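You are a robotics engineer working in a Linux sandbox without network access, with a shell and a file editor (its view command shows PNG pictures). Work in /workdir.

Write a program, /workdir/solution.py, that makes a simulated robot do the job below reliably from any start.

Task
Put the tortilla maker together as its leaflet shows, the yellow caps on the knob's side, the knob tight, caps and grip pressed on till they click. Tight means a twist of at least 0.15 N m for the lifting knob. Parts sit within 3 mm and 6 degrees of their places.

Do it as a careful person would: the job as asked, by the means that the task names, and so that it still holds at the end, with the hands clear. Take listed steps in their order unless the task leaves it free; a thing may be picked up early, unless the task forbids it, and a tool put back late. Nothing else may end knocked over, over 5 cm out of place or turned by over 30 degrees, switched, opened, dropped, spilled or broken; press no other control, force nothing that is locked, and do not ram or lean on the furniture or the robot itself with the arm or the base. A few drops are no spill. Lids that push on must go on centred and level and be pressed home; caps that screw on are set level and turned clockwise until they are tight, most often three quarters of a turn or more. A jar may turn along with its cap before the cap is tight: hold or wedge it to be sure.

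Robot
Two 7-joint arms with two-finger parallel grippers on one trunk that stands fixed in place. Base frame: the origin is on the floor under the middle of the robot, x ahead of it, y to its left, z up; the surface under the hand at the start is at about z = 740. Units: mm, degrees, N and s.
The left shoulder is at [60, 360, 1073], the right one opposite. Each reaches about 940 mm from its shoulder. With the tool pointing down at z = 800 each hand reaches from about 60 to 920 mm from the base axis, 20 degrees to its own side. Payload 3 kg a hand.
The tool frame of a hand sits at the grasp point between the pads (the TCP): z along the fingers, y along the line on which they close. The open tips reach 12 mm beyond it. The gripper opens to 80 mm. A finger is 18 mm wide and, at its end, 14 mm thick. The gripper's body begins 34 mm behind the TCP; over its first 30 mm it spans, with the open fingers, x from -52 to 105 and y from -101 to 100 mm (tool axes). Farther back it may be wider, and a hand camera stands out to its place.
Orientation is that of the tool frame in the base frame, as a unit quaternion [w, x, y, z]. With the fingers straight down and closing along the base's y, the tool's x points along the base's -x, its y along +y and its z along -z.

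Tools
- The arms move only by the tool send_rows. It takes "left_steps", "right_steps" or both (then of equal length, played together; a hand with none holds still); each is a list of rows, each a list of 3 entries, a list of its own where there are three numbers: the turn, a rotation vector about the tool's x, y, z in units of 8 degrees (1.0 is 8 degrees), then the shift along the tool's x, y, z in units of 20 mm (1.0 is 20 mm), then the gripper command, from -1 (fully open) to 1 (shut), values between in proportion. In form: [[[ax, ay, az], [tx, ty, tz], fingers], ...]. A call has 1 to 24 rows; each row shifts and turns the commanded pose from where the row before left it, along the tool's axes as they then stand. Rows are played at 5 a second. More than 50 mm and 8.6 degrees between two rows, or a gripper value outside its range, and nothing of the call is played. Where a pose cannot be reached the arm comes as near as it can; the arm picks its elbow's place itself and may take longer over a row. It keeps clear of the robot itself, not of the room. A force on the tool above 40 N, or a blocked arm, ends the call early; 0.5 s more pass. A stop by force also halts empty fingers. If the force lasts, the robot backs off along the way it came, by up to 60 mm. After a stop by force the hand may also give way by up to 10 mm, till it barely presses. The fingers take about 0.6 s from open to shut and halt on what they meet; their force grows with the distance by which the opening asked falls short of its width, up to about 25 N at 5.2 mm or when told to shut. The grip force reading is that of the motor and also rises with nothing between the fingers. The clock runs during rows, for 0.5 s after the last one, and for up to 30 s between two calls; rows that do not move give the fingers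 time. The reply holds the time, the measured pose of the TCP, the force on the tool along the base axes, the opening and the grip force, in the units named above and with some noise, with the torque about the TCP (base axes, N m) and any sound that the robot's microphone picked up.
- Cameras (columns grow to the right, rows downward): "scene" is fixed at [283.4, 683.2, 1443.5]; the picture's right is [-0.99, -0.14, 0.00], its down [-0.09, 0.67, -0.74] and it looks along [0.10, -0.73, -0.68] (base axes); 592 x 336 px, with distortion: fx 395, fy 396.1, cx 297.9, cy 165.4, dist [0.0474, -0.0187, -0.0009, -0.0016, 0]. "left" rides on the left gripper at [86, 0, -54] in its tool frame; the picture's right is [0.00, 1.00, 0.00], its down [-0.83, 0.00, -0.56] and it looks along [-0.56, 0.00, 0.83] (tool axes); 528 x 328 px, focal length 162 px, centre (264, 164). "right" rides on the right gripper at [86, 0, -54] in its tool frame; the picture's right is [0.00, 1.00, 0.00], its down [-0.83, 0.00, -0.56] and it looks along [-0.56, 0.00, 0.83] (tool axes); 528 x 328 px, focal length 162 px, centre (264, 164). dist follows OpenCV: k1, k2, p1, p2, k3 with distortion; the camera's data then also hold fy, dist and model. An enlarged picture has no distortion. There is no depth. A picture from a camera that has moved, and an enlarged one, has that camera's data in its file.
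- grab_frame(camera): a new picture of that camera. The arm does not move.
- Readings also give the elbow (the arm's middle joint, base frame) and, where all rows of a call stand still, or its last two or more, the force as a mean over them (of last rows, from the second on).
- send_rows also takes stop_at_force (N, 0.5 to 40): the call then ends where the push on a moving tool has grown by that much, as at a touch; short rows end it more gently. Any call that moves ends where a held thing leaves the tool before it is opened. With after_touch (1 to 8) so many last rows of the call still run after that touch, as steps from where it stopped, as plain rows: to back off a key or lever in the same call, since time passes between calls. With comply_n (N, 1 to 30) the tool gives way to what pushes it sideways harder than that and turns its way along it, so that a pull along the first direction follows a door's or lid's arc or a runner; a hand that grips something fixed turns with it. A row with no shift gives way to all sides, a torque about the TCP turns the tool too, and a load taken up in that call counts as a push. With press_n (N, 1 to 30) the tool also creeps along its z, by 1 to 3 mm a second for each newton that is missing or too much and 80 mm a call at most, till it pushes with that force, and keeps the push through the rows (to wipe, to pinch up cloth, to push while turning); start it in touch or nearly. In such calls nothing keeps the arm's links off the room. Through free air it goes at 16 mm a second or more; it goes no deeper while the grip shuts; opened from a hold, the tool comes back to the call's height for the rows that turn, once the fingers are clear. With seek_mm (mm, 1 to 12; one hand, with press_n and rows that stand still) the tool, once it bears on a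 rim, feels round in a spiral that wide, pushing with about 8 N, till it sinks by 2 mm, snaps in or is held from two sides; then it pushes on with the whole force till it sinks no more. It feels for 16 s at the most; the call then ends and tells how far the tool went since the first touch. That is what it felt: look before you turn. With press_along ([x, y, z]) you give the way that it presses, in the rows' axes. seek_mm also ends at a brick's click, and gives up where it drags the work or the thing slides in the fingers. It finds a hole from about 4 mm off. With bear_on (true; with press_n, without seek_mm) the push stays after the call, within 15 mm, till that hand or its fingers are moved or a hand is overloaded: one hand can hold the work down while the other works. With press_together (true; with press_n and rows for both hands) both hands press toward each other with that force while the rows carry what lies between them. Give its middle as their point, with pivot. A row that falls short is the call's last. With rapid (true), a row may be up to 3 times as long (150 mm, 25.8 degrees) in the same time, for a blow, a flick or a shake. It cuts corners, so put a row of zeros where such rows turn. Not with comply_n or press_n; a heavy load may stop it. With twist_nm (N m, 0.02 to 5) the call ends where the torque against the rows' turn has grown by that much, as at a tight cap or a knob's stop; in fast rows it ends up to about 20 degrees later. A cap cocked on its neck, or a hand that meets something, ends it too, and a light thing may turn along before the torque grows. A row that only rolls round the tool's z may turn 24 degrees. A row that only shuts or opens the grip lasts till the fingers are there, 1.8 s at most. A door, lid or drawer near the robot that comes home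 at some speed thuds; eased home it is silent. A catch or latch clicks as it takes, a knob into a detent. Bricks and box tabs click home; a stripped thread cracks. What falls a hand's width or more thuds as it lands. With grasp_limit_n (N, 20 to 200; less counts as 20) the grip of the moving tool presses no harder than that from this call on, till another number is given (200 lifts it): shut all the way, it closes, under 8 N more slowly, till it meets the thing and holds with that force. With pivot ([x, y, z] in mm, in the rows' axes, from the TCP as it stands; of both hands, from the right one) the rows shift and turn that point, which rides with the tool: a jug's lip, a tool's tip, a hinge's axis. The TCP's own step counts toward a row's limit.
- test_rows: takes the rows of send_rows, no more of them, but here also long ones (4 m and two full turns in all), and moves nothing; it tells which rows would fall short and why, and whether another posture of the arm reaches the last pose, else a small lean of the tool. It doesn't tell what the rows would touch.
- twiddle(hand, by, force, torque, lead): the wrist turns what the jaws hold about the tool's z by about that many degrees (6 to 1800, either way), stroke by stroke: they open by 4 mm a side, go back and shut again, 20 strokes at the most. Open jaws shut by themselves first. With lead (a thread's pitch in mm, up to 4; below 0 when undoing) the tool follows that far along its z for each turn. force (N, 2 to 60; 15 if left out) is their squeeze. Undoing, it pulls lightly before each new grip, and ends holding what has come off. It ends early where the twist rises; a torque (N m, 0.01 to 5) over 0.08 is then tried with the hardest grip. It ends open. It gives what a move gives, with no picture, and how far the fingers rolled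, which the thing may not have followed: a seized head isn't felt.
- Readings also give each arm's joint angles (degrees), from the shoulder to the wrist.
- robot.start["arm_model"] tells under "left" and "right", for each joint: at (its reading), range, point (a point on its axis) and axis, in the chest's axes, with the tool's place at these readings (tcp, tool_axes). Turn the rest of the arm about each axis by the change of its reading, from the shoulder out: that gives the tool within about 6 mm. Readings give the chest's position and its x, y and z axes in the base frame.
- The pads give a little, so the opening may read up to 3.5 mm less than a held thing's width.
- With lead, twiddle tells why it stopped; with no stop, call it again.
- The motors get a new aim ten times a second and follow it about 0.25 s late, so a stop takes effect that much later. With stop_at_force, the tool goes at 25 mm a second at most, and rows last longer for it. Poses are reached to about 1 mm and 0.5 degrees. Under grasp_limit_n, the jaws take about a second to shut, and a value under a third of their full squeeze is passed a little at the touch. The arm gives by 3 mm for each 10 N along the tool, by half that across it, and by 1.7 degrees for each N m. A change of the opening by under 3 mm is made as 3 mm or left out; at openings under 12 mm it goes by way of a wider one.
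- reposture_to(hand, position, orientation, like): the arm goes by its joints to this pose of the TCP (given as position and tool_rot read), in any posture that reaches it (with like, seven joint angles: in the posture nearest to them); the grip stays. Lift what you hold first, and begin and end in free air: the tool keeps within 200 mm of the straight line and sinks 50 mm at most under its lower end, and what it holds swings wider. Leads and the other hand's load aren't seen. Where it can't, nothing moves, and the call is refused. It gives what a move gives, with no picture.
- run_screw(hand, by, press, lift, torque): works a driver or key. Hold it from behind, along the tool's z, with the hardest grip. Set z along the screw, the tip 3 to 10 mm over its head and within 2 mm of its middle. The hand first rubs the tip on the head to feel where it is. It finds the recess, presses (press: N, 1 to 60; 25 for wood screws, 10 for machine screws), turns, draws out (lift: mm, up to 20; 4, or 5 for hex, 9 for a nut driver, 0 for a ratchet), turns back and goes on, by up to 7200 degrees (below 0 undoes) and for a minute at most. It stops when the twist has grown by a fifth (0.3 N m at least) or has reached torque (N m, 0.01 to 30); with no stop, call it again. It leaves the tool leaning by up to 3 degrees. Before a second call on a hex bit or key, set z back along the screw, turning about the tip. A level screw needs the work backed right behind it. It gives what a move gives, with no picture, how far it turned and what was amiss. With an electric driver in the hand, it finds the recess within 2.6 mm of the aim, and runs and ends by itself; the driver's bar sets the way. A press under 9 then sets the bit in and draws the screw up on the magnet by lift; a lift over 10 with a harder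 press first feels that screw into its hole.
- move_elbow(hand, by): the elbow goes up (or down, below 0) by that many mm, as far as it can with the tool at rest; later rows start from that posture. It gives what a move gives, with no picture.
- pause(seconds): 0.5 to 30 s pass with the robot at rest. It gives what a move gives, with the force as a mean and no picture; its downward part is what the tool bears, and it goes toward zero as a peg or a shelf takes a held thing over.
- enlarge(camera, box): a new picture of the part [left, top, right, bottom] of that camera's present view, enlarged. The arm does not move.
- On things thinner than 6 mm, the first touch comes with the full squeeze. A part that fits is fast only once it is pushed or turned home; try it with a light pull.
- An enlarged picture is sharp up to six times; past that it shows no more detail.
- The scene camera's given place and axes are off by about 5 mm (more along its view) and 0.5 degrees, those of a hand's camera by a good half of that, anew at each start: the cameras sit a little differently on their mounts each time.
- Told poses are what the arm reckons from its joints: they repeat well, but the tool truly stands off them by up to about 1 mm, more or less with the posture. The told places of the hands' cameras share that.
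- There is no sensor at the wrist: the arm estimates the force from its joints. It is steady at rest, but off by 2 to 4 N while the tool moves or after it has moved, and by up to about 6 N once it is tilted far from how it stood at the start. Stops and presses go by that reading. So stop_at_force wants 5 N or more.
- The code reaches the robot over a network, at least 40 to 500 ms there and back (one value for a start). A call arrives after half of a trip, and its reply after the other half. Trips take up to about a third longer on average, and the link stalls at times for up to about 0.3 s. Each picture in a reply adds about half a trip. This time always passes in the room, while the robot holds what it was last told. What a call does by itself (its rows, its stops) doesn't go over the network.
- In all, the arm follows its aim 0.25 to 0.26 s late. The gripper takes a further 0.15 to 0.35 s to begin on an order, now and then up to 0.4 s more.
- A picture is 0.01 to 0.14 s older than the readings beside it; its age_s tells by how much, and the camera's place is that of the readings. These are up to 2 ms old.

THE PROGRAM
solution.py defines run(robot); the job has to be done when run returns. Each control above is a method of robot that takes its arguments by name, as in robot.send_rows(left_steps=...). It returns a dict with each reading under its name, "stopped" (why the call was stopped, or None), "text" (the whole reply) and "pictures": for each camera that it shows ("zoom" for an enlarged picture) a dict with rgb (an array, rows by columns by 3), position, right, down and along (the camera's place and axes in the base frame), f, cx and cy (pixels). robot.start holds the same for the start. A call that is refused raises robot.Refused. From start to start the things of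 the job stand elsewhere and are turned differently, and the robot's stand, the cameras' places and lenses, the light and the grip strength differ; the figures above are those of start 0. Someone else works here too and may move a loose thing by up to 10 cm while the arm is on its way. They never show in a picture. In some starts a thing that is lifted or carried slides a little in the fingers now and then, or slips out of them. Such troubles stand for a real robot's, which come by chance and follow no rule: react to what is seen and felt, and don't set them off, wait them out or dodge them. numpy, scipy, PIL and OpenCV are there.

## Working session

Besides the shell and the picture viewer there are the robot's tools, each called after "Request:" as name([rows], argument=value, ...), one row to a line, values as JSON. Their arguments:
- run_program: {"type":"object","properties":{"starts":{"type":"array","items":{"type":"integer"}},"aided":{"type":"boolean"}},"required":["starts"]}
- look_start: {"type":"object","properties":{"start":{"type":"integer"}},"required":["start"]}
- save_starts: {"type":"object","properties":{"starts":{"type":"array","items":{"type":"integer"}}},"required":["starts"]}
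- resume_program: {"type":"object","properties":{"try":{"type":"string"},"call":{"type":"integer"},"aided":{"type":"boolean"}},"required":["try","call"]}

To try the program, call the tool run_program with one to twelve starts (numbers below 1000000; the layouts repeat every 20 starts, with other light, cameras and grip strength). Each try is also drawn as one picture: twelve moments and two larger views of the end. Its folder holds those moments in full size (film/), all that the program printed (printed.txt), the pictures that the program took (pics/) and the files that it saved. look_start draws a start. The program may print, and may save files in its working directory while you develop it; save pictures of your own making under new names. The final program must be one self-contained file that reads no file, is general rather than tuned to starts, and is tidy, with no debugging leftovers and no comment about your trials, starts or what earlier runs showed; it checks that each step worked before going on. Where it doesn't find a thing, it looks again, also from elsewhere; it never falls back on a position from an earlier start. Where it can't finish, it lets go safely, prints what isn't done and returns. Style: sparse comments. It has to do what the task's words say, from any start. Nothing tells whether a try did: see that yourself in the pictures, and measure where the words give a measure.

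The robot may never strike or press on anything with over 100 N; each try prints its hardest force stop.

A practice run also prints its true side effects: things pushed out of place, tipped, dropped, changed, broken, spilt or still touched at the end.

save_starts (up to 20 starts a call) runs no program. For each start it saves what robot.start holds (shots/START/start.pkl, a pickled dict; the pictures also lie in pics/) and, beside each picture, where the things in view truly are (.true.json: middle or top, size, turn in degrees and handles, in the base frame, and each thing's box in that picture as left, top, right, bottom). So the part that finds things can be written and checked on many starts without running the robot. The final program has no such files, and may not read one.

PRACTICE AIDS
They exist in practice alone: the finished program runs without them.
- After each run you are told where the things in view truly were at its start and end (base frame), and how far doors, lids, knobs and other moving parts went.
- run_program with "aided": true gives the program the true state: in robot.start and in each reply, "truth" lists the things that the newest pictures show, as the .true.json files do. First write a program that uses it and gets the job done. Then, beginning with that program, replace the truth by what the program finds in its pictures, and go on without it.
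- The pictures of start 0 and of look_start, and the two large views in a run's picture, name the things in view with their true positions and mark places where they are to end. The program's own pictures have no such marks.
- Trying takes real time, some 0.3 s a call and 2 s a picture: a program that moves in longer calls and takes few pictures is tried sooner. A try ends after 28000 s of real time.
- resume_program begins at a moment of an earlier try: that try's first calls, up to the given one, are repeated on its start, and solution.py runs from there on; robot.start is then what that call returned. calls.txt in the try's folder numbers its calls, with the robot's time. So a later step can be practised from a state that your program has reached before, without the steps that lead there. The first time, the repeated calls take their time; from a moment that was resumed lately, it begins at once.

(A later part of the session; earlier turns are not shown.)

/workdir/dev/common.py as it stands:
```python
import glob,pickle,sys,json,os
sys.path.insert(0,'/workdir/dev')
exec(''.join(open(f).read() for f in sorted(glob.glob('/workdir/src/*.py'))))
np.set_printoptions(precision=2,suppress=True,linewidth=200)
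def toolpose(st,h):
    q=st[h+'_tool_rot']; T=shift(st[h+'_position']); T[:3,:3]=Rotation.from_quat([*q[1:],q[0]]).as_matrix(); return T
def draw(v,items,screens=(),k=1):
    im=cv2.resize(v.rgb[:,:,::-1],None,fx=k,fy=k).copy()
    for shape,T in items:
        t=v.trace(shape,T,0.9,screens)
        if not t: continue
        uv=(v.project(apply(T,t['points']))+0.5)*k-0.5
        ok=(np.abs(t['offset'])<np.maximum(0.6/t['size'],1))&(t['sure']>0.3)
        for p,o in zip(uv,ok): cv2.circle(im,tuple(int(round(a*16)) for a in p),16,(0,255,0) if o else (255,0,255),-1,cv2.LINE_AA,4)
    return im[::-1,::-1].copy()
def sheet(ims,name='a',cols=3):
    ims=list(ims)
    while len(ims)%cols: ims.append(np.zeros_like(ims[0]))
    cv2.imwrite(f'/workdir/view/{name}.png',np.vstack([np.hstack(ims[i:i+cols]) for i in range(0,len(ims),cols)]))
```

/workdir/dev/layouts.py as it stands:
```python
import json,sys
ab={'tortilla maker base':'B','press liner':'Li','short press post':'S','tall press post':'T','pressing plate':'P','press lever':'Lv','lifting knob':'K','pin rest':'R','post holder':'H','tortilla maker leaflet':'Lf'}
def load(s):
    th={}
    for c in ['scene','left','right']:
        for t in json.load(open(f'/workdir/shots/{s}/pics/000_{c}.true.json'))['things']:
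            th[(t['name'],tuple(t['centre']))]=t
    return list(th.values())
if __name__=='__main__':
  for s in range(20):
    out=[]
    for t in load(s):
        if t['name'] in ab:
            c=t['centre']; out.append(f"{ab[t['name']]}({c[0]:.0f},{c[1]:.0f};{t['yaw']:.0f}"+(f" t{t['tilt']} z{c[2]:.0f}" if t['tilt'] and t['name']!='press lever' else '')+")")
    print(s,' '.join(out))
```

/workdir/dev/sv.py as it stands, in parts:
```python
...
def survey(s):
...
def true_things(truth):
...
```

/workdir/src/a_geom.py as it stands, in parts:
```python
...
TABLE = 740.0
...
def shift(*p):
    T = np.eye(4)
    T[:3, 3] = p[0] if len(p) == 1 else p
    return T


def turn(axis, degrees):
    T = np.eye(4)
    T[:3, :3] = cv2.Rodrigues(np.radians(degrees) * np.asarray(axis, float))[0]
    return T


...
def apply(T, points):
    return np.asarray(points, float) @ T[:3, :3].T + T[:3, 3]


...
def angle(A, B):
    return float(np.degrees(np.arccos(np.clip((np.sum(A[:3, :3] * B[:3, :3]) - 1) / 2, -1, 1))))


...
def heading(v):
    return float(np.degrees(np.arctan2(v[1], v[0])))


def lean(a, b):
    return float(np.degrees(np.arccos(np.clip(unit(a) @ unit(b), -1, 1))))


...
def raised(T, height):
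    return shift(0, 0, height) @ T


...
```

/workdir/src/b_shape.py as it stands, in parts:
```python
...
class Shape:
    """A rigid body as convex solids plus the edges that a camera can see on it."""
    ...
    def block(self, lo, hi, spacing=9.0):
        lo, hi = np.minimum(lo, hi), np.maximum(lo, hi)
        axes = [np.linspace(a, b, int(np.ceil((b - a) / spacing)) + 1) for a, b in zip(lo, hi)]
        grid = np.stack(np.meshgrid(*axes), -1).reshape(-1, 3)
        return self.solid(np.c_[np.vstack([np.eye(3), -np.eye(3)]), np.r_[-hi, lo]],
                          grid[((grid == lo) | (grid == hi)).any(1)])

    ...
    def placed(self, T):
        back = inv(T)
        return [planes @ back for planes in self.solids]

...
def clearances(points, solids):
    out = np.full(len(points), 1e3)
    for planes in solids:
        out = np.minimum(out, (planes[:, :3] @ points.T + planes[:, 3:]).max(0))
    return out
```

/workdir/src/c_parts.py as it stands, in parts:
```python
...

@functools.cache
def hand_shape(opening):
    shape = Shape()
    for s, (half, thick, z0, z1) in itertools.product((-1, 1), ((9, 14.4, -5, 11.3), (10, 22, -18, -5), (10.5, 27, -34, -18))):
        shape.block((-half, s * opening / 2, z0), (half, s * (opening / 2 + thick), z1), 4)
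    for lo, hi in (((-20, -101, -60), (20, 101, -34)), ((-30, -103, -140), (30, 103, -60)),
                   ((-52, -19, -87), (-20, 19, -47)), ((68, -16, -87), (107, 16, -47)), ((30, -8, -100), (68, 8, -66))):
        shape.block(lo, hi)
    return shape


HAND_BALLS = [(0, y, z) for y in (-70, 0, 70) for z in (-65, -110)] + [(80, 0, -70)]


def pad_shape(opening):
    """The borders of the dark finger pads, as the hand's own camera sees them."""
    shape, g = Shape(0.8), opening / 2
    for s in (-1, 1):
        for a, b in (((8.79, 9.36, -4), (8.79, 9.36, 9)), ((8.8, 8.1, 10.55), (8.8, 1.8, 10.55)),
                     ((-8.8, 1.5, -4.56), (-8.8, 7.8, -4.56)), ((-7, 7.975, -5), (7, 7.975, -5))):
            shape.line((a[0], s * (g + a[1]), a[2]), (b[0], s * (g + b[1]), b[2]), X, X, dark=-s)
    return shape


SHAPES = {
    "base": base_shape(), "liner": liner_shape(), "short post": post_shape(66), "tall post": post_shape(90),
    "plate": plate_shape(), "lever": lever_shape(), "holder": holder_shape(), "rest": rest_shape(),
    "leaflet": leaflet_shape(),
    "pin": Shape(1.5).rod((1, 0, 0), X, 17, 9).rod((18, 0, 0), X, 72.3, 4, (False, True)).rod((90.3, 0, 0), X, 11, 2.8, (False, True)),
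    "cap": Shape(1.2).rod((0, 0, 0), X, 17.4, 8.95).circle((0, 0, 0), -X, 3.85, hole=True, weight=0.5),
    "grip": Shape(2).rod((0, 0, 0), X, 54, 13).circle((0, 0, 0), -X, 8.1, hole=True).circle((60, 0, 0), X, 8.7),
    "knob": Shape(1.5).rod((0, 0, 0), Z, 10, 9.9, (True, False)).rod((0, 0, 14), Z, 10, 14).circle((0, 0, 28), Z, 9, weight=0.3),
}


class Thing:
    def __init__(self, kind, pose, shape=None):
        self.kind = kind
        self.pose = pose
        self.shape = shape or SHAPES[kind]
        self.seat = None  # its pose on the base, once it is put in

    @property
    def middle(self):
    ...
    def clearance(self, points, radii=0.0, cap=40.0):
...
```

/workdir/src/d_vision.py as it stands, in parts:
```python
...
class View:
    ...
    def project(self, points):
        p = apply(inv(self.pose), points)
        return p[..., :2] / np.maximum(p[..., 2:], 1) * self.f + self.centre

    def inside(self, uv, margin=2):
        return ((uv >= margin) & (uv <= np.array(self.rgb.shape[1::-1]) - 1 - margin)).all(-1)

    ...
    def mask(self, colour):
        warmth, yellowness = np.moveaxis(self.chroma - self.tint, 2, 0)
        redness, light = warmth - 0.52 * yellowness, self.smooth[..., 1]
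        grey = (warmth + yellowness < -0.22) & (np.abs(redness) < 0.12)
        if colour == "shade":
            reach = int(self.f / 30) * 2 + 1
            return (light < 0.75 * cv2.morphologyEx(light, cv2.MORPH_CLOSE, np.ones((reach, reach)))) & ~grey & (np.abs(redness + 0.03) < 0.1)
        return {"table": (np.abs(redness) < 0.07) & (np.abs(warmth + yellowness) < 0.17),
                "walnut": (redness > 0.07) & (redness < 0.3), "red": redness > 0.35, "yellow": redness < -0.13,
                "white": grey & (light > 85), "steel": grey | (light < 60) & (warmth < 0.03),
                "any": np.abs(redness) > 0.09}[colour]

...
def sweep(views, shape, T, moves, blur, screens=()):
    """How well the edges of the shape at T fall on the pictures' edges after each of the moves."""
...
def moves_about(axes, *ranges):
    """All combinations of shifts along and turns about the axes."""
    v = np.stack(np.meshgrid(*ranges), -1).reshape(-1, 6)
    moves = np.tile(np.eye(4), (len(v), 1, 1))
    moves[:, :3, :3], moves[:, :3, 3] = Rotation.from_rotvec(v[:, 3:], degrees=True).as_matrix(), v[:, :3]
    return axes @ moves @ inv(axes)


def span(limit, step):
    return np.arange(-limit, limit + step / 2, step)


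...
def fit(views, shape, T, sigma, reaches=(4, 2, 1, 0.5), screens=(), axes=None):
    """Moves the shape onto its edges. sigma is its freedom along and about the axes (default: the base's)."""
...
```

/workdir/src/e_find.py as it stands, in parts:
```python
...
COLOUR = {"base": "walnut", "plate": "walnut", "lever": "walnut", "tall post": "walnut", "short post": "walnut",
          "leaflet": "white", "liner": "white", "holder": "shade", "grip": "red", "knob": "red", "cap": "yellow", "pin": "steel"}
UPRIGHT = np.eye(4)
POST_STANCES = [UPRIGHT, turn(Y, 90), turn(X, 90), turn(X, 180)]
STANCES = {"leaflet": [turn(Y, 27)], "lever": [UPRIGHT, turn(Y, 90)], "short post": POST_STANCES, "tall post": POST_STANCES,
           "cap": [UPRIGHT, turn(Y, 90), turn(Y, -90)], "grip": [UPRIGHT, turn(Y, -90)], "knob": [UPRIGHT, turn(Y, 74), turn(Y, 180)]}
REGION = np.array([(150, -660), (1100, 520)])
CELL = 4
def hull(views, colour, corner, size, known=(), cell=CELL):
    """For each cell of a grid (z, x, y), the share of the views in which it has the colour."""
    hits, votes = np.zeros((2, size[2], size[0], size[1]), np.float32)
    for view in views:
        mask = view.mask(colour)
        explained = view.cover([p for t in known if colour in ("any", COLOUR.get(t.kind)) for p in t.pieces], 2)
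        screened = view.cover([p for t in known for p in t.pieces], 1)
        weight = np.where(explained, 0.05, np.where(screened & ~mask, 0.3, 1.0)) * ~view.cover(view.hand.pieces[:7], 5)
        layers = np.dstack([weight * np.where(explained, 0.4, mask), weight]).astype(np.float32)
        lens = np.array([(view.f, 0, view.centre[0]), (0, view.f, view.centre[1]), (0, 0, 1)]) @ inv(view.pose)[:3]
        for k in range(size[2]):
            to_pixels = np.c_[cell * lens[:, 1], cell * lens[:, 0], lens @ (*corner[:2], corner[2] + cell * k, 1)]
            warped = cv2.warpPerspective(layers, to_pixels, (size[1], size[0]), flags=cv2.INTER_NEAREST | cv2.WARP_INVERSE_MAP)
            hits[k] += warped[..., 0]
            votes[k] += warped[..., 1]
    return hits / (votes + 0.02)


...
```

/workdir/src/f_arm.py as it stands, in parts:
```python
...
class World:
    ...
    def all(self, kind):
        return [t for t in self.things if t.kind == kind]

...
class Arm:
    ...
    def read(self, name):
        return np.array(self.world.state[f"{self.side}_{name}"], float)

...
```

```bash
cd /workdir && python3 - <<'EOF'
p='/workdir/src/e_find.py'; s=open(p).read()
s=s[:s.index('@functools.cache\ndef probes')]
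s+='''@functools.cache
def probes(kind, stance):
    """A stance set on the floor, and points that should and should not have the thing's colour."""
    shape = SHAPES[kind]
    T = STANCES.get(kind, [UPRIGHT])[stance]
    if kind == "leaflet":
        foot = np.outer(span(205, 10), Y) + Z
        ends = np.array([(x, y, 1) for x in range(3, 20, 2) for y in (-200, 200)])
        return T, np.vstack([foot + 6 * X, ends]), np.vstack([foot - 6 * X, ends * (1, 1.15, 1)])
    T = T @ shift(-shape.skin.mean(0))
    T = raised(T, -apply(T, shape.skin)[:, 2].min())
    if kind == "holder":
        holes = np.array([(x + dx, dy, 21) for x in (-72, -24, 24, 72) for dx in (-4, 4) for dy in (-7, 0, 7)])
        return T, holes, np.vstack([holes + 17 * X, holes - 17 * X])
    skin, solids = apply(T, shape.skin), shape.placed(T)
    points = np.random.default_rng(0).uniform(skin.min(0) - (9, 9, 0), skin.max(0) + 9, (40000, 3))
    gap, lateral = clearances(points, solids), clearances(points * (1, 1, 0), [p[np.abs(p[:, 2]) < 0.9] for p in solids])
    return T, points[gap < -0.7][:160], points[(gap > 4) & (gap < 9) & (lateral > -10)][:160]


def alike(kind, A, B, shift_limit, turn_limit):
    shape = SHAPES[kind]
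    if np.linalg.norm(apply(A, shape.middle) - apply(B, shape.middle)) > shift_limit:
        return False
    if kind in ROUND:
        return lean(A[:3, :3] @ ROUND[kind], B[:3, :3] @ ROUND[kind]) < turn_limit
    return min(angle(A @ twin, B) for twin in twins(kind)) < turn_limit


def guesses(grid, corner, kind, levels, count):
    """The poses at which the thing best fills the coloured cells."""
    shape = SHAPES[kind]
    large = np.linalg.norm(shape.hi - shape.lo) > 150
    pad = 60 if large else 20
    padded = np.pad(grid, ((0, 26), (pad, pad), (pad, pad)), "edge")
    strides = np.array(padded.strides)[[1, 2, 0]] // padded.itemsize
    yaws = span(40, 2) if kind == "leaflet" else range(0, 360, 4 if large else 15)
    found = []
    for stance, level in itertools.product(range(len(STANCES.get(kind, [UPRIGHT]))), levels):
        pose, inner, outer = probes(kind, stance)
        layer = grid[min(int((level + inner[:, 2].mean()) / CELL), len(grid) - 1)]
        cells = np.argwhere(cv2.dilate(layer, None, iterations=7 if kind == "holder" else 1) > 0.55)
        cells = cells[(cells % 2 == 0).all(1)] if large else cells
        for yaw in yaws if len(cells) else ():
            spun = shift(CELL / 2, CELL / 2, level) @ turn(Z, yaw)
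            filled, spilt = (padded.ravel()[((cells + pad) @ strides[:2])[:, None] + (apply(spun, p) // CELL).astype(int) @ strides]
                             for p in (inner, outer))
            score = filled.mean(1) - 0.6 * spilt.mean(1)
            found += [(score[k], (*(corner[:2] + CELL * cells[k]), TABLE + level), yaw, pose) for k in np.argsort(-score)[:3]]
    best = []
    for score, place, yaw, pose in sorted(found, key=lambda f: -f[0]):
        if len(best) == count or score < 0.3 or best and score < best[0][0] - 0.15:
            break
        T = shift(place) @ turn(Z, yaw) @ pose
        if not any(alike(kind, T, U, 15, 25) for _, U in best):
            best.append((score, T))
    return best


def sharpest(views, point, count=5):
    showing = [v for v in views if v.inside(v.project(point), -20)]
    return sorted(showing, key=lambda v: np.linalg.norm(v.pose[:3, 3] - point) / v.f)[:count]


def screens_for(thing, known):
    return [s for t in known if t is not thing and t.kind in SHAPES and t.clearance(thing.points, cap=90) < 90 for s in t.solids]


def settle(views, thing, known):
    """Takes a rough pose to the best one near it. Returns how well that is borne out."""
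    screens, shape = screens_for(thing, known), thing.shape
    large = np.linalg.norm(shape.hi - shape.lo) > 150
    slide = span(15, 3) if large else span(6, 2)
    moves = moves_about(shift(thing.middle), slide, slide, 0, 0, 0, span(2, 2) if large else span(14, 7))
    T = moves[np.argmax(sweep(views, shape, thing.pose, moves, 1.5, screens))] @ thing.pose
    results = [fit(views, shape, T, (6, 6, 1, 0.3, 0.3, 6), (4, 2, 1.2), screens)]
    if results[0][1] < 0.85:
        T, score = fit(views, shape, T, (6, 6, 6, 10, 10, 10), (6, 4, 3, 2, 1.2), screens)
        results.append((T, score - 0.04))
    thing.pose, score = max(results, key=lambda r: r[1])
    return score


def search(views, kind, known, area, levels=(0,)):
    """The likeliest thing of this kind in the area that is not yet known, or None."""
    corner = np.r_[area[0], TABLE + CELL / 2]
    height = max(levels) + (100 if kind in ("tall post", "short post", "grip") else 52)
    grid = hull(views, COLOUR[kind], corner, (np.r_[area[1] - area[0], height] // CELL).astype(int).tolist(), known)
    rated = []
    for filling, T in guesses(grid, corner, kind, levels, 12):
        thing = Thing(kind, T)
        score = settle(sharpest(views, thing.middle), thing, known)
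        thing.info=(filling,score)
        if min([t.clearance(thing.points) for t in known if t.kind in SHAPES] + [thing.points[:, 2].min() - TABLE]) > -6 or kind == "leaflet":
            rated.append((score + filling, score, thing))
    search.rated=rated
    _, score, thing = max(rated, key=lambda r: r[0], default=(0, 0, None))
    return thing if score > 0.45 else None


'''
open(p,'w').write(s)
p='/workdir/src/c_parts.py'; s=open(p).read()
s=s.replace('''class Thing:''','''ROUND = {"pin": X, "cap": X, "grip": X, "knob": Z}


def twins(kind):
    """The turns after which a part looks as before."""
    if kind == "lever":
        return [np.eye(4), shift(0, 0, 22) @ turn(Y, 180)]
    return [np.eye(4), turn(Z, 180)] if kind in ("short post", "tall post", "holder") else [np.eye(4)]


class Thing:''').replace('''}


ROUND''','''}
ROUND''')
open(p,'w').write(s)
EOF
cat > dev/t15.py <<'EOF'
from sv import *
import time
for s in map(int,sys.argv[1:]):
    views,truth=survey(s); views=[v for i,v in enumerate(views) if i%5]; tt=true_things(truth)
    corner=np.r_[REGION[0],TABLE+2]; size=[*(np.ptp(REGION,axis=0)//CELL).tolist(),25]
    t00=time.time()
    top=hull(views,'table',corner,size[:2]+[1])[0]>0.5
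    top=cv2.morphologyEx(top.astype(np.uint8),cv2.MORPH_OPEN,np.ones((5,5)))
    rows=np.flatnonzero(top.mean(1)>0.25); cols=np.flatnonzero(top[rows].mean(0)>0.15)
    area=np.array([corner[:2]+CELL*np.array([rows[0],cols[0]])+8,REGION[1]])
    known=[]; line=f'{s}: '
    for kind in ['leaflet','liner','base','plate','lever','holder','tall post','tall post','short post','short post','grip','knob','cap','cap','pin','pin']:
        t0=time.time()
        th=search(views,kind,known,area,(0,6) if kind in('grip','cap','pin') else (0,))
        e=''; bad=True
        if th:
            known.append(th)
            if kind=='leaflet': area[1,0]=min(1100,th.pose[0,3]+90)
            c=[t for t in tt if t.kind==kind]
            if c:
                t=min(c,key=lambda t:np.linalg.norm(t.middle-th.middle)); e=f'{th.middle-t.middle} {angle(t.pose,th.pose):.0f} tilt{t.tilt}/{lean(th.pose[:3,2],Z):.0f}'; bad=not alike(kind,t.pose,th.pose,3.5,5) or th.info[1]<0.65
            else: e=f'{th.pose[:3,3]} {heading(th.pose[:3,0]):.0f} {lean(th.pose[:3,2],Z):.1f}'+str([(t['centre'],t['yaw']) for t in truth if 'maker leaflet' in t['name']])
            line+=f'{kind[:3]} {th.info[1]:.2f} '
        if bad: print(f'  {kind:10}',' '.join('%.2f/%.2f'%r[2].info for r in sorted(search.rated,key=lambda r:-r[0])[:4]),'|',e,f'| {time.time()-t0:.1f}')
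    print(line,f'{time.time()-t00:.0f}s')
EOF
(python3 -W ignore dev/t15.py 0 26 23 > /tmp/o1 2>&1 &  python3 -W ignore dev/t15.py 28 25 22 > /tmp/o2 2>&1; wait; cat /tmp/o1 /tmp/o2)
```

```text
  leaflet    0.92/0.66 | [708.47 -39.2  745.04] -1 29.9[] | 0.4
  pin        0.62/0.33 0.60/0.35 0.58/0.28 0.61/0.22 |  | 2.3
  pin        0.62/0.33 0.60/0.35 0.58/0.28 0.61/0.22 |  | 2.2
0: lea 0.66 lin 0.84 bas 0.87 pla 0.89 lev 0.96 hol 0.93 tal 0.89 tal 0.83 sho 0.88 sho 0.84 gri 0.75 kno 0.81 cap 0.87 cap 0.82  32s
  leaflet    0.95/0.84 | [765.05  -4.59 740.09] -0 29.5[([859.0, -3.0, 873.0], -90.0)] | 0.4
  short post 0.71/0.86 0.69/0.49 0.64/0.40 0.61/0.36 | [ 0.35  0.54 -1.03] 90 tilt90/90 | 1.8
  cap        0.86/1.00 0.84/1.00 0.85/0.80 0.84/0.81 | [-1.93 -0.14 -0.12] 89 tilt90/0 | 1.2
  cap        0.85/0.80 0.84/0.81 0.86/0.72 0.80/0.76 | [ 0.01 -0.59 -1.29] 176 tilt90/0 | 1.4
  pin        0.63/0.57 0.63/0.30 0.60/0.33 0.64/0.27 | [-2.5   0.95 -0.64] 5 tilt90/0 | 2.4
26: lea 0.84 lin 0.98 bas 0.90 pla 0.97 lev 0.80 hol 0.98 tal 0.94 tal 0.87 sho 0.87 sho 0.86 gri 0.77 kno 0.74 cap 1.00 cap 0.80 pin 0.65 pin 0.57  31s
  leaflet    0.95/0.93 | [ 666.85 -119.3   744.71] -6 30.0[([763.0, -129.0, 873.0], -96.0)] | 0.5
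  liner      0.76/0.81 0.75/0.79 0.72/0.78 0.73/0.68 | [ 14.28 -13.68  -0.91] 90 tilt0/0 | 2.0
  short post 0.81/0.79 0.74/0.79 0.69/0.79 0.76/0.42 | [ 0.25 -0.54  0.95] 179 tilt5/5 | 1.8
  cap        0.85/0.86 0.85/0.81 0.82/0.81 0.78/0.84 | [-1.31 -0.48 -0.85] 148 tilt90/90 | 1.2
  pin        0.67/0.64 0.61/0.36 0.60/0.18 0.59/0.18 | [-0.88  0.22 -0.03] 1 tilt90/0 | 2.3
23: lea 0.93 lin 0.81 bas 0.97 pla 0.92 lev 0.92 hol 0.95 tal 0.89 tal 0.77 sho 0.89 sho 0.79 gri 0.79 kno 0.74 cap 0.92 cap 0.86 pin 0.67 pin 0.64  30s
  leaflet    0.99/0.00 |  | 0.2
  tall post  0.72/0.51 0.67/0.55 0.64/0.54 0.68/0.44 | [-124.23 -312.     24.9 ] 180 tilt75/180 | 2.4
  short post 0.72/0.61 0.68/0.34 0.65/0.37 0.68/0.33 | [-150.27 -191.57  -19.38] 149 tilt0/75 | 1.8
  pin        0.75/0.72 0.69/0.76 0.60/0.59 0.61/0.49 | [ 0.58  0.51 -4.75] 5 tilt90/5 | 1.6
28: lin 0.97 bas 0.98 pla 0.92 lev 0.95 hol 0.91 tal 0.76 tal 0.51 sho 0.88 sho 0.61 gri 0.92 kno 0.91 cap 0.91 cap 0.86 pin 0.72 pin 0.76  29s
  leaflet    0.95/0.96 | [ 887.17 -127.13  744.38] 2 30.0[([983.0, -124.0, 873.0], -88.0)] | 0.4
  short post 0.74/0.87 0.73/0.83 0.74/0.82 0.69/0.75 | [-0.12 -0.77 -0.28] 180 tilt90/90 | 2.0
  pin        0.65/0.59 0.61/0.57 0.59/0.56 0.59/0.28 | [ 1.39  0.68 -0.69] 2 tilt90/0 | 2.4
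  pin        0.61/0.57 0.59/0.56 0.59/0.28 0.62/0.20 | [ 0.54  1.36 -3.  ] 2 tilt90/2 | 2.3
25: lea 0.96 lin 0.92 bas 0.96 pla 0.92 lev 0.79 hol 0.76 tal 0.91 tal 0.76 sho 0.87 sho 0.83 gri 0.69 kno 0.82 cap 0.75 cap 0.71 pin 0.59 pin 0.57  32s
  leaflet    0.85/0.87 | [891.31 -65.98 745.01] 2 30.1[([988.0, -65.0, 873.0], -88.0)] | 0.4
  lever      0.75/0.72 0.71/0.71 0.60/0.75 0.75/0.60 | [-23.57   1.32  -0.66] 180 tilt90/0 | 2.2
  pin        0.62/0.57 0.65/0.51 0.62/0.35 0.59/0.23 | [ 1.19  2.31 -0.82] 2 tilt90/0 | 2.4
  pin        0.65/0.51 0.62/0.35 0.62/0.18 0.63/0.17 | [-2.18  2.49 -1.16] 3 tilt90/0 | 2.4
22: lea 0.87 lin 0.94 bas 0.92 pla 0.72 lev 0.72 hol 0.71 tal 0.73 tal 0.83 sho 0.83 sho 0.73 gri 0.65 kno 0.79 cap 0.83 cap 0.79 pin 0.57 pin 0.51  32s
```

```bash
cd /workdir && python3 - <<'EOF'
p='/workdir/src/e_find.py'; s=open(p).read()
s=s.replace('''"leaflet": "white", "liner": "white", "holder": "shade", "grip": "red", "knob": "red", "cap": "yellow", "pin": "steel"}''',
'''"leaflet": "white", "liner": "white", "holder": "shade", "rest": "other", "grip": "red", "knob": "red",
          "cap": "yellow", "pin": "steel"}''')
s=s.replace("turn(Y, 27)","turn(Y, 30)")
s=s.replace('''REGION =''','''LOOKALIKES = {"base": [turn(Z, 180)], "plate": [turn(Z, 180)], "liner": [turn(Z, a) for a in (90, 180, 270)],
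              "lever": [shift(0, 7, 0) @ turn(Z, 180), shift(0, 31, 0) @ turn(Z, 180)],
              "short post": [shift(0, 0, 66) @ turn(X, 180)], "tall post": [shift(0, 0, 90) @ turn(X, 180)],
              "cap": [shift(17.4, 0, 0) @ turn(Z, 180)], "grip": [shift(57, 0, 0) @ turn(Z, 180)]}
ON_REST = [("grip", shift(-30, 39, 19))] + [(kind, shift(x, y, 15)) for kind, x in (("pin", -90), ("cap", 43)) for y in (-43, -3)]
REGION =''')
s=s.replace('colour in ("any", COLOUR','colour in ("vivid", "other", COLOUR')
s=s.replace('''        return T, np.vstack([foot''','''        return raised(T, 5), np.vstack([foot''')
s=s.replace('''    T = T @ shift(-shape.skin.mean(0))
''','''    if kind == "rest":
        loads = [(-81, -43), (-81, -3), (52, -43), (52, -3), (-20, 39), (20, 39)]
        gaps = [(x, y) for x in (-81, -20, 52) for y in (-23, 16, -62)] + [(85, -43), (85, -3), (-60, 39), (60, 39)]
        return T, *(np.array([(x + d, y + e, 16) for x, y in spots for d in (-4, 4) for e in (-3, 3)]) for spots in (loads, gaps))
    T = T @ shift(-shape.skin.mean(0))
''')
s=s.replace('iterations=7 if kind == "holder" else 1','iterations=9 if kind in ("holder", "rest") else 1')
s=s[:s.index('def sharpest')]
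s+='''def sharpest(views, thing, count=5):
    points = thing.points
    shares = [v.inside(v.project(points)).mean() for v in views]
    showing = [v for v, share in zip(views, shares) if share > 0.4 * max(shares)]
    return sorted(showing, key=lambda v: np.linalg.norm(v.pose[:3, 3] - thing.middle) / v.f)[:count]


def screens_for(thing, known):
    return [s for t in known if t is not thing and t.kind in SHAPES and t.clearance(thing.points, cap=90) < 90 for s in t.solids]


def settle(views, thing, known):
    """Takes a rough pose to the best one near it. Returns how well that is borne out."""
    views, screens, shape = sharpest(views, thing), screens_for(thing, known), thing.shape
    large = np.linalg.norm(shape.hi - shape.lo) > 150
    slide = span(15, 3) if large else span(6, 2)
    moves = moves_about(shift(thing.middle), slide, slide, 0, 0, 0, span(2, 2) if large else span(14, 7))
    T = moves[np.argmax(sweep(views, shape, thing.pose, moves, 1.5, screens))] @ thing.pose
    results = [fit(views, shape, T, (6, 6, 1, 0.3, 0.3, 6), (4, 2, 1.2), screens)]
    if results[0][1] < 0.85 and thing.kind not in ("rest", "holder", "leaflet"):
        T, score = fit(views, shape, T, (6, 6, 6, 10, 10, 10), (6, 4, 3, 2, 1.2), screens)
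        results.append((T, score - 0.04))
    thing.pose, score = max(results, key=lambda r: r[1])
    overlap = -min([t.clearance(thing.points) for t in known if t.kind in SHAPES] + [thing.points[:, 2].min() - TABLE])
    return score if overlap < 6 else 0.0


def search(views, kind, known, area, levels=(0,)):
    """The likeliest thing of this kind in the area that is not yet known, and how sure that is."""
    corner = np.r_[area[0], TABLE + CELL / 2]
    height = max(levels) + (100 if kind in ("tall post", "short post", "grip") else 52)
    grid = hull(views, COLOUR[kind], corner, (np.r_[area[1] - area[0], height] // CELL).astype(int).tolist(), known)
    best, top, filled = None, 0.0, 0.0
    for filling, T in guesses(grid, corner, kind, levels, 12):
        thing = Thing(kind, T)
        score = settle(views, thing, known)
        if score + filling > top + filled:
            best, top, filled = thing, score, filling
        if top > 0.88:
            break
    for T in [best.pose @ other for other in LOOKALIKES.get(kind, ())] if best else ():
        thing = Thing(kind, T)
        score = settle(views, thing, known)
        if score > top:
            best, top = thing, score
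    return best, top


def table_area(views):
    size = (np.ptp(REGION, axis=0) // CELL).tolist()
    top = hull(views, "table", np.r_[REGION[0], TABLE], size + [1])[0] > 0.5
    top = cv2.morphologyEx(top.astype(np.uint8), cv2.MORPH_OPEN, np.ones((5, 5)))
    rows = top.mean(1) > 0.25
    return np.array([REGION[0] + CELL * np.array([rows.argmax(), (top[rows].mean(0) > 0.15).argmax()]), REGION[1]])


def clutter(views, known, area, cell=12):
    """Blocks around whatever else stands on the table."""
    corner = np.r_[area[0], TABLE + cell / 2]
    grid = hull(views, "vivid", corner, (np.ptp(area, axis=0) // cell).astype(int).tolist() + [16], known, cell) > 0.75
    points = corner + cell * np.argwhere(grid & grid[:4].any(0))[:, [1, 2, 0]]
    points = points[clearances(points, [s for t in known for s in t.solids]) > 22]
    tiles = points[:, :2] // (4 * cell)
    groups = [points[(tiles == tile).all(1)] for tile in np.unique(tiles, axis=0)]
    shape = Shape()
    for group in (g for g in groups if len(g) > 3):
        shape.block((*(group.min(0)[:2] - cell / 2), TABLE), group.max(0) + cell / 2, 24)
    return [Thing("clutter", np.eye(4), shape)] if shape.solids else []


'''
open(p,'w').write(s)
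p='/workdir/src/d_vision.py'; s=open(p).read()
s=s.replace('''        return {"table": (np.abs(redness) < 0.07) & (np.abs(warmth + yellowness) < 0.17),
''','''        table = (np.abs(redness) < 0.07) & (np.abs(warmth + yellowness) < 0.17)
        return {"table": table, "other": ~table | (light < 60),
''').replace('"any"','"vivid"')
open(p,'w').write(s)
EOF
cat > dev/t15.py <<'EOF'
from sv import *
import time
for s in map(int,sys.argv[1:]):
    views,truth=survey(s); views=[v for i,v in enumerate(views) if i%5]; tt=true_things(truth)
    t00=time.time()
    area=table_area(views); area[0]+=8
    known=[]; line=f'{s}: '; posts=['tall post','short post']*2
    for kind in ['leaflet','liner','base','plate','lever','holder','rest','post','post','post','post','knob']:
        t0=time.time()
        if kind=='post':
            th,sc=max((search(views,k,known,area) for k in set(posts)),key=lambda r:r[1]); kind=th.kind; posts.remove(kind)
        else: th,sc=search(views,kind,known,area)
        e=''; bad=True
        if th:
            known.append(th)
            if kind=='leaflet': area[1,0]=min(1100,th.pose[0,3]+90)
            if kind=='rest': known+=[Thing(k,th.pose@T) for k,T in ON_REST]
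            c=[t for t in tt if t.kind==kind]
            if c:
                t=min(c,key=lambda t:np.linalg.norm(t.middle-th.middle)); e=f'{th.middle-t.middle} {angle(t.pose,th.pose):.0f} tilt{t.tilt}/{lean(th.pose[:3,2],Z):.0f}'; bad=not alike(kind,t.pose,th.pose,3.5,5) or sc<0.55
            else: e=f'{th.pose[:3,3]} {heading(th.pose[:3,0]):.0f} {lean(th.pose[:3,2],Z):.1f}'+str([(t['centre'],t['yaw']) for t in truth if 'maker leaflet' in t['name']]); bad=sc<.6
            line+=f'{kind[:3]} {sc:.2f} '
        if bad: print(f'  {kind:10} {sc:.2f}','|',e,f'| {time.time()-t0:.1f}')
    c=clutter(views,known,area)
    print(line,f'{time.time()-t00:.0f}s',c and (len(c[0].shape.solids),c[0].shape.lo.tolist(),c[0].shape.hi.tolist()))
EOF
(python3 -W ignore dev/t15.py 0 26 23 21 24 27 > /tmp/o1 2>&1 &  python3 -W ignore dev/t15.py 28 25 22 29 30 > /tmp/o2 2>&1; wait; cat /tmp/o1 /tmp/o2)
```

```text
  leaflet    0.00 | [708.53 -39.11 745.07] -1 29.9[] | 0.4
  rest       0.52 | [-7.34  0.13 -2.39] 1 tilt0/0 | 0.5
0: lea 0.00 lin 0.84 bas 0.85 pla 0.87 lev 0.95 hol 0.93 res 0.52 sho 0.88 sho 0.84 tal 0.83 tal 0.82 kno 0.81  32s (8, [296.0, 470.0, 740.0], [548.0, 506.0, 932.0])
  leaflet    0.00 | [763.76  -3.76 743.78] 1 30.0[([859.0, -3.0, 873.0], -90.0)] | 0.3
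  short post 0.86 | [ 0.35  0.54 -1.03] 90 tilt90/90 | 3.3
26: lea 0.00 lin 0.97 bas 0.94 pla 0.91 lev 0.88 hol 0.98 res 0.72 tal 0.94 sho 0.87 sho 0.86 tal 0.80 kno 0.74  19s (10, [404.0, 470.0, 740.0], [692.0, 506.0, 908.0])
  leaflet    0.00 | [ 667.21 -119.83  744.64] -6 29.8[([763.0, -129.0, 873.0], -96.0)] | 0.5
  rest       0.54 | [-6.33 -1.28  0.57] 0 tilt0/0 | 0.4
  short post 0.79 | [ 0.25 -0.54  0.95] 179 tilt5/5 | 1.8
23: lea 0.00 lin 0.79 bas 0.97 pla 0.92 lev 0.92 hol 0.95 res 0.54 sho 0.92 tal 0.87 tal 0.89 sho 0.79 kno 0.74  23s (11, [304.0, 422.0, 740.0], [544.0, 506.0, 932.0])
  leaflet    0.00 | [854.76  10.64 743.9 ] 1 29.9[([951.0, 13.0, 873.0], -89.0)] | 0.3
21: lea 0.00 lin 0.95 bas 0.91 pla 0.95 lev 0.94 hol 0.88 res 0.71 sho 0.89 tal 0.87 tal 0.89 sho 0.68 kno 0.70  20s (7, [488.0, 446.0, 740.0], [656.0, 506.0, 920.0])
  leaflet    0.00 | [741.7  -34.74 743.3 ] -0 30.1[([837.0, -36.0, 873.0], -90.0)] | 0.4
  rest       0.56 | [-1.06  3.6   0.22] 1 tilt0/0 | 0.4
24: lea 0.00 lin 0.95 bas 0.82 pla 0.79 lev 0.93 hol 0.80 res 0.56 tal 0.80 sho 0.81 tal 0.79 sho 0.66 kno 0.79  25s (11, [356.0, 470.0, 740.0], [644.0, 506.0, 932.0])
  leaflet    0.00 | [867.21 -36.47 743.99] -2 29.9[([962.0, -42.0, 873.0], -92.0)] | 0.3
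27: lea 0.00 lin 0.96 bas 0.98 pla 0.78 lev 0.94 hol 0.73 res 0.77 sho 0.85 tal 0.83 tal 0.80 sho 0.67 kno 0.86  23s (4, [496.0, 474.0, 740.0], [652.0, 510.0, 908.0])
  leaflet    0.00 | [1001.55  -78.89  743.34] -1 29.9[] | 0.4
  rest       0.62 | [16.01  0.24 -0.67] 1 tilt0/0 | 0.5
  tall post  0.50 | [-0.62  0.35 -1.73] 177 tilt75/103 | 2.1
28: lea 0.00 lin 0.95 bas 0.98 pla 0.92 lev 0.95 hol 0.97 res 0.62 sho 0.92 sho 0.88 tal 0.76 tal 0.50 kno 0.91  17s (9, [604.0, 470.0, 740.0], [868.0, 506.0, 932.0])
  leaflet    0.00 | [ 887.18 -127.14  744.4 ] 2 30.0[([983.0, -124.0, 873.0], -88.0)] | 0.4
  short post 0.83 | [ 0.1  -0.57 -0.71] 180 tilt90/89 | 3.7
25: lea 0.00 lin 0.91 bas 0.96 pla 0.92 lev 0.79 hol 0.76 res 0.71 sho 0.92 sho 0.83 tal 0.65 tal 0.82 kno 0.82  20s (7, [508.0, 470.0, 740.0], [664.0, 506.0, 920.0])
  leaflet    0.00 | [891.35 -65.98 744.96] 2 30.1[([988.0, -65.0, 873.0], -88.0)] | 0.3
22: lea 0.00 lin 0.94 bas 0.92 pla 0.72 lev 0.77 hol 0.71 res 0.66 sho 0.91 tal 0.84 sho 0.83 tal 0.83 kno 0.79  26s (5, [500.0, 474.0, 740.0], [788.0, 510.0, 920.0])
  leaflet    0.00 | [913.85 -91.85 742.92] 3 30.0[([1008.0, -84.0, 873.0], -86.0)] | 0.3
  base       0.86 | [ 1.51 -2.17 -2.7 ] 1 tilt0/0 | 3.8
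  knob       0.83 | [ 0.81 -3.41 -2.14] 0 tilt0/0 | 1.3
29: lea 0.00 lin 0.82 bas 0.86 pla 0.81 lev 0.77 hol 0.65 res 0.65 tal 0.80 sho 0.79 sho 0.65 tal 0.60 kno 0.83  34s (11, [560.0, 418.0, 740.0], [836.0, 514.0, 932.0])
  leaflet    0.00 | [745.52 -38.29 744.42] 4 30.0[([840.0, -32.0, 873.0], -86.0)] | 0.4
30: lea 0.00 lin 0.83 bas 0.81 pla 0.76 lev 0.81 hol 0.76 res 0.58 tal 0.80 tal 0.83 sho 0.76 sho 0.78 kno 0.77  27s (10, [356.0, 374.0, 740.0], [596.0, 482.0, 932.0])
```

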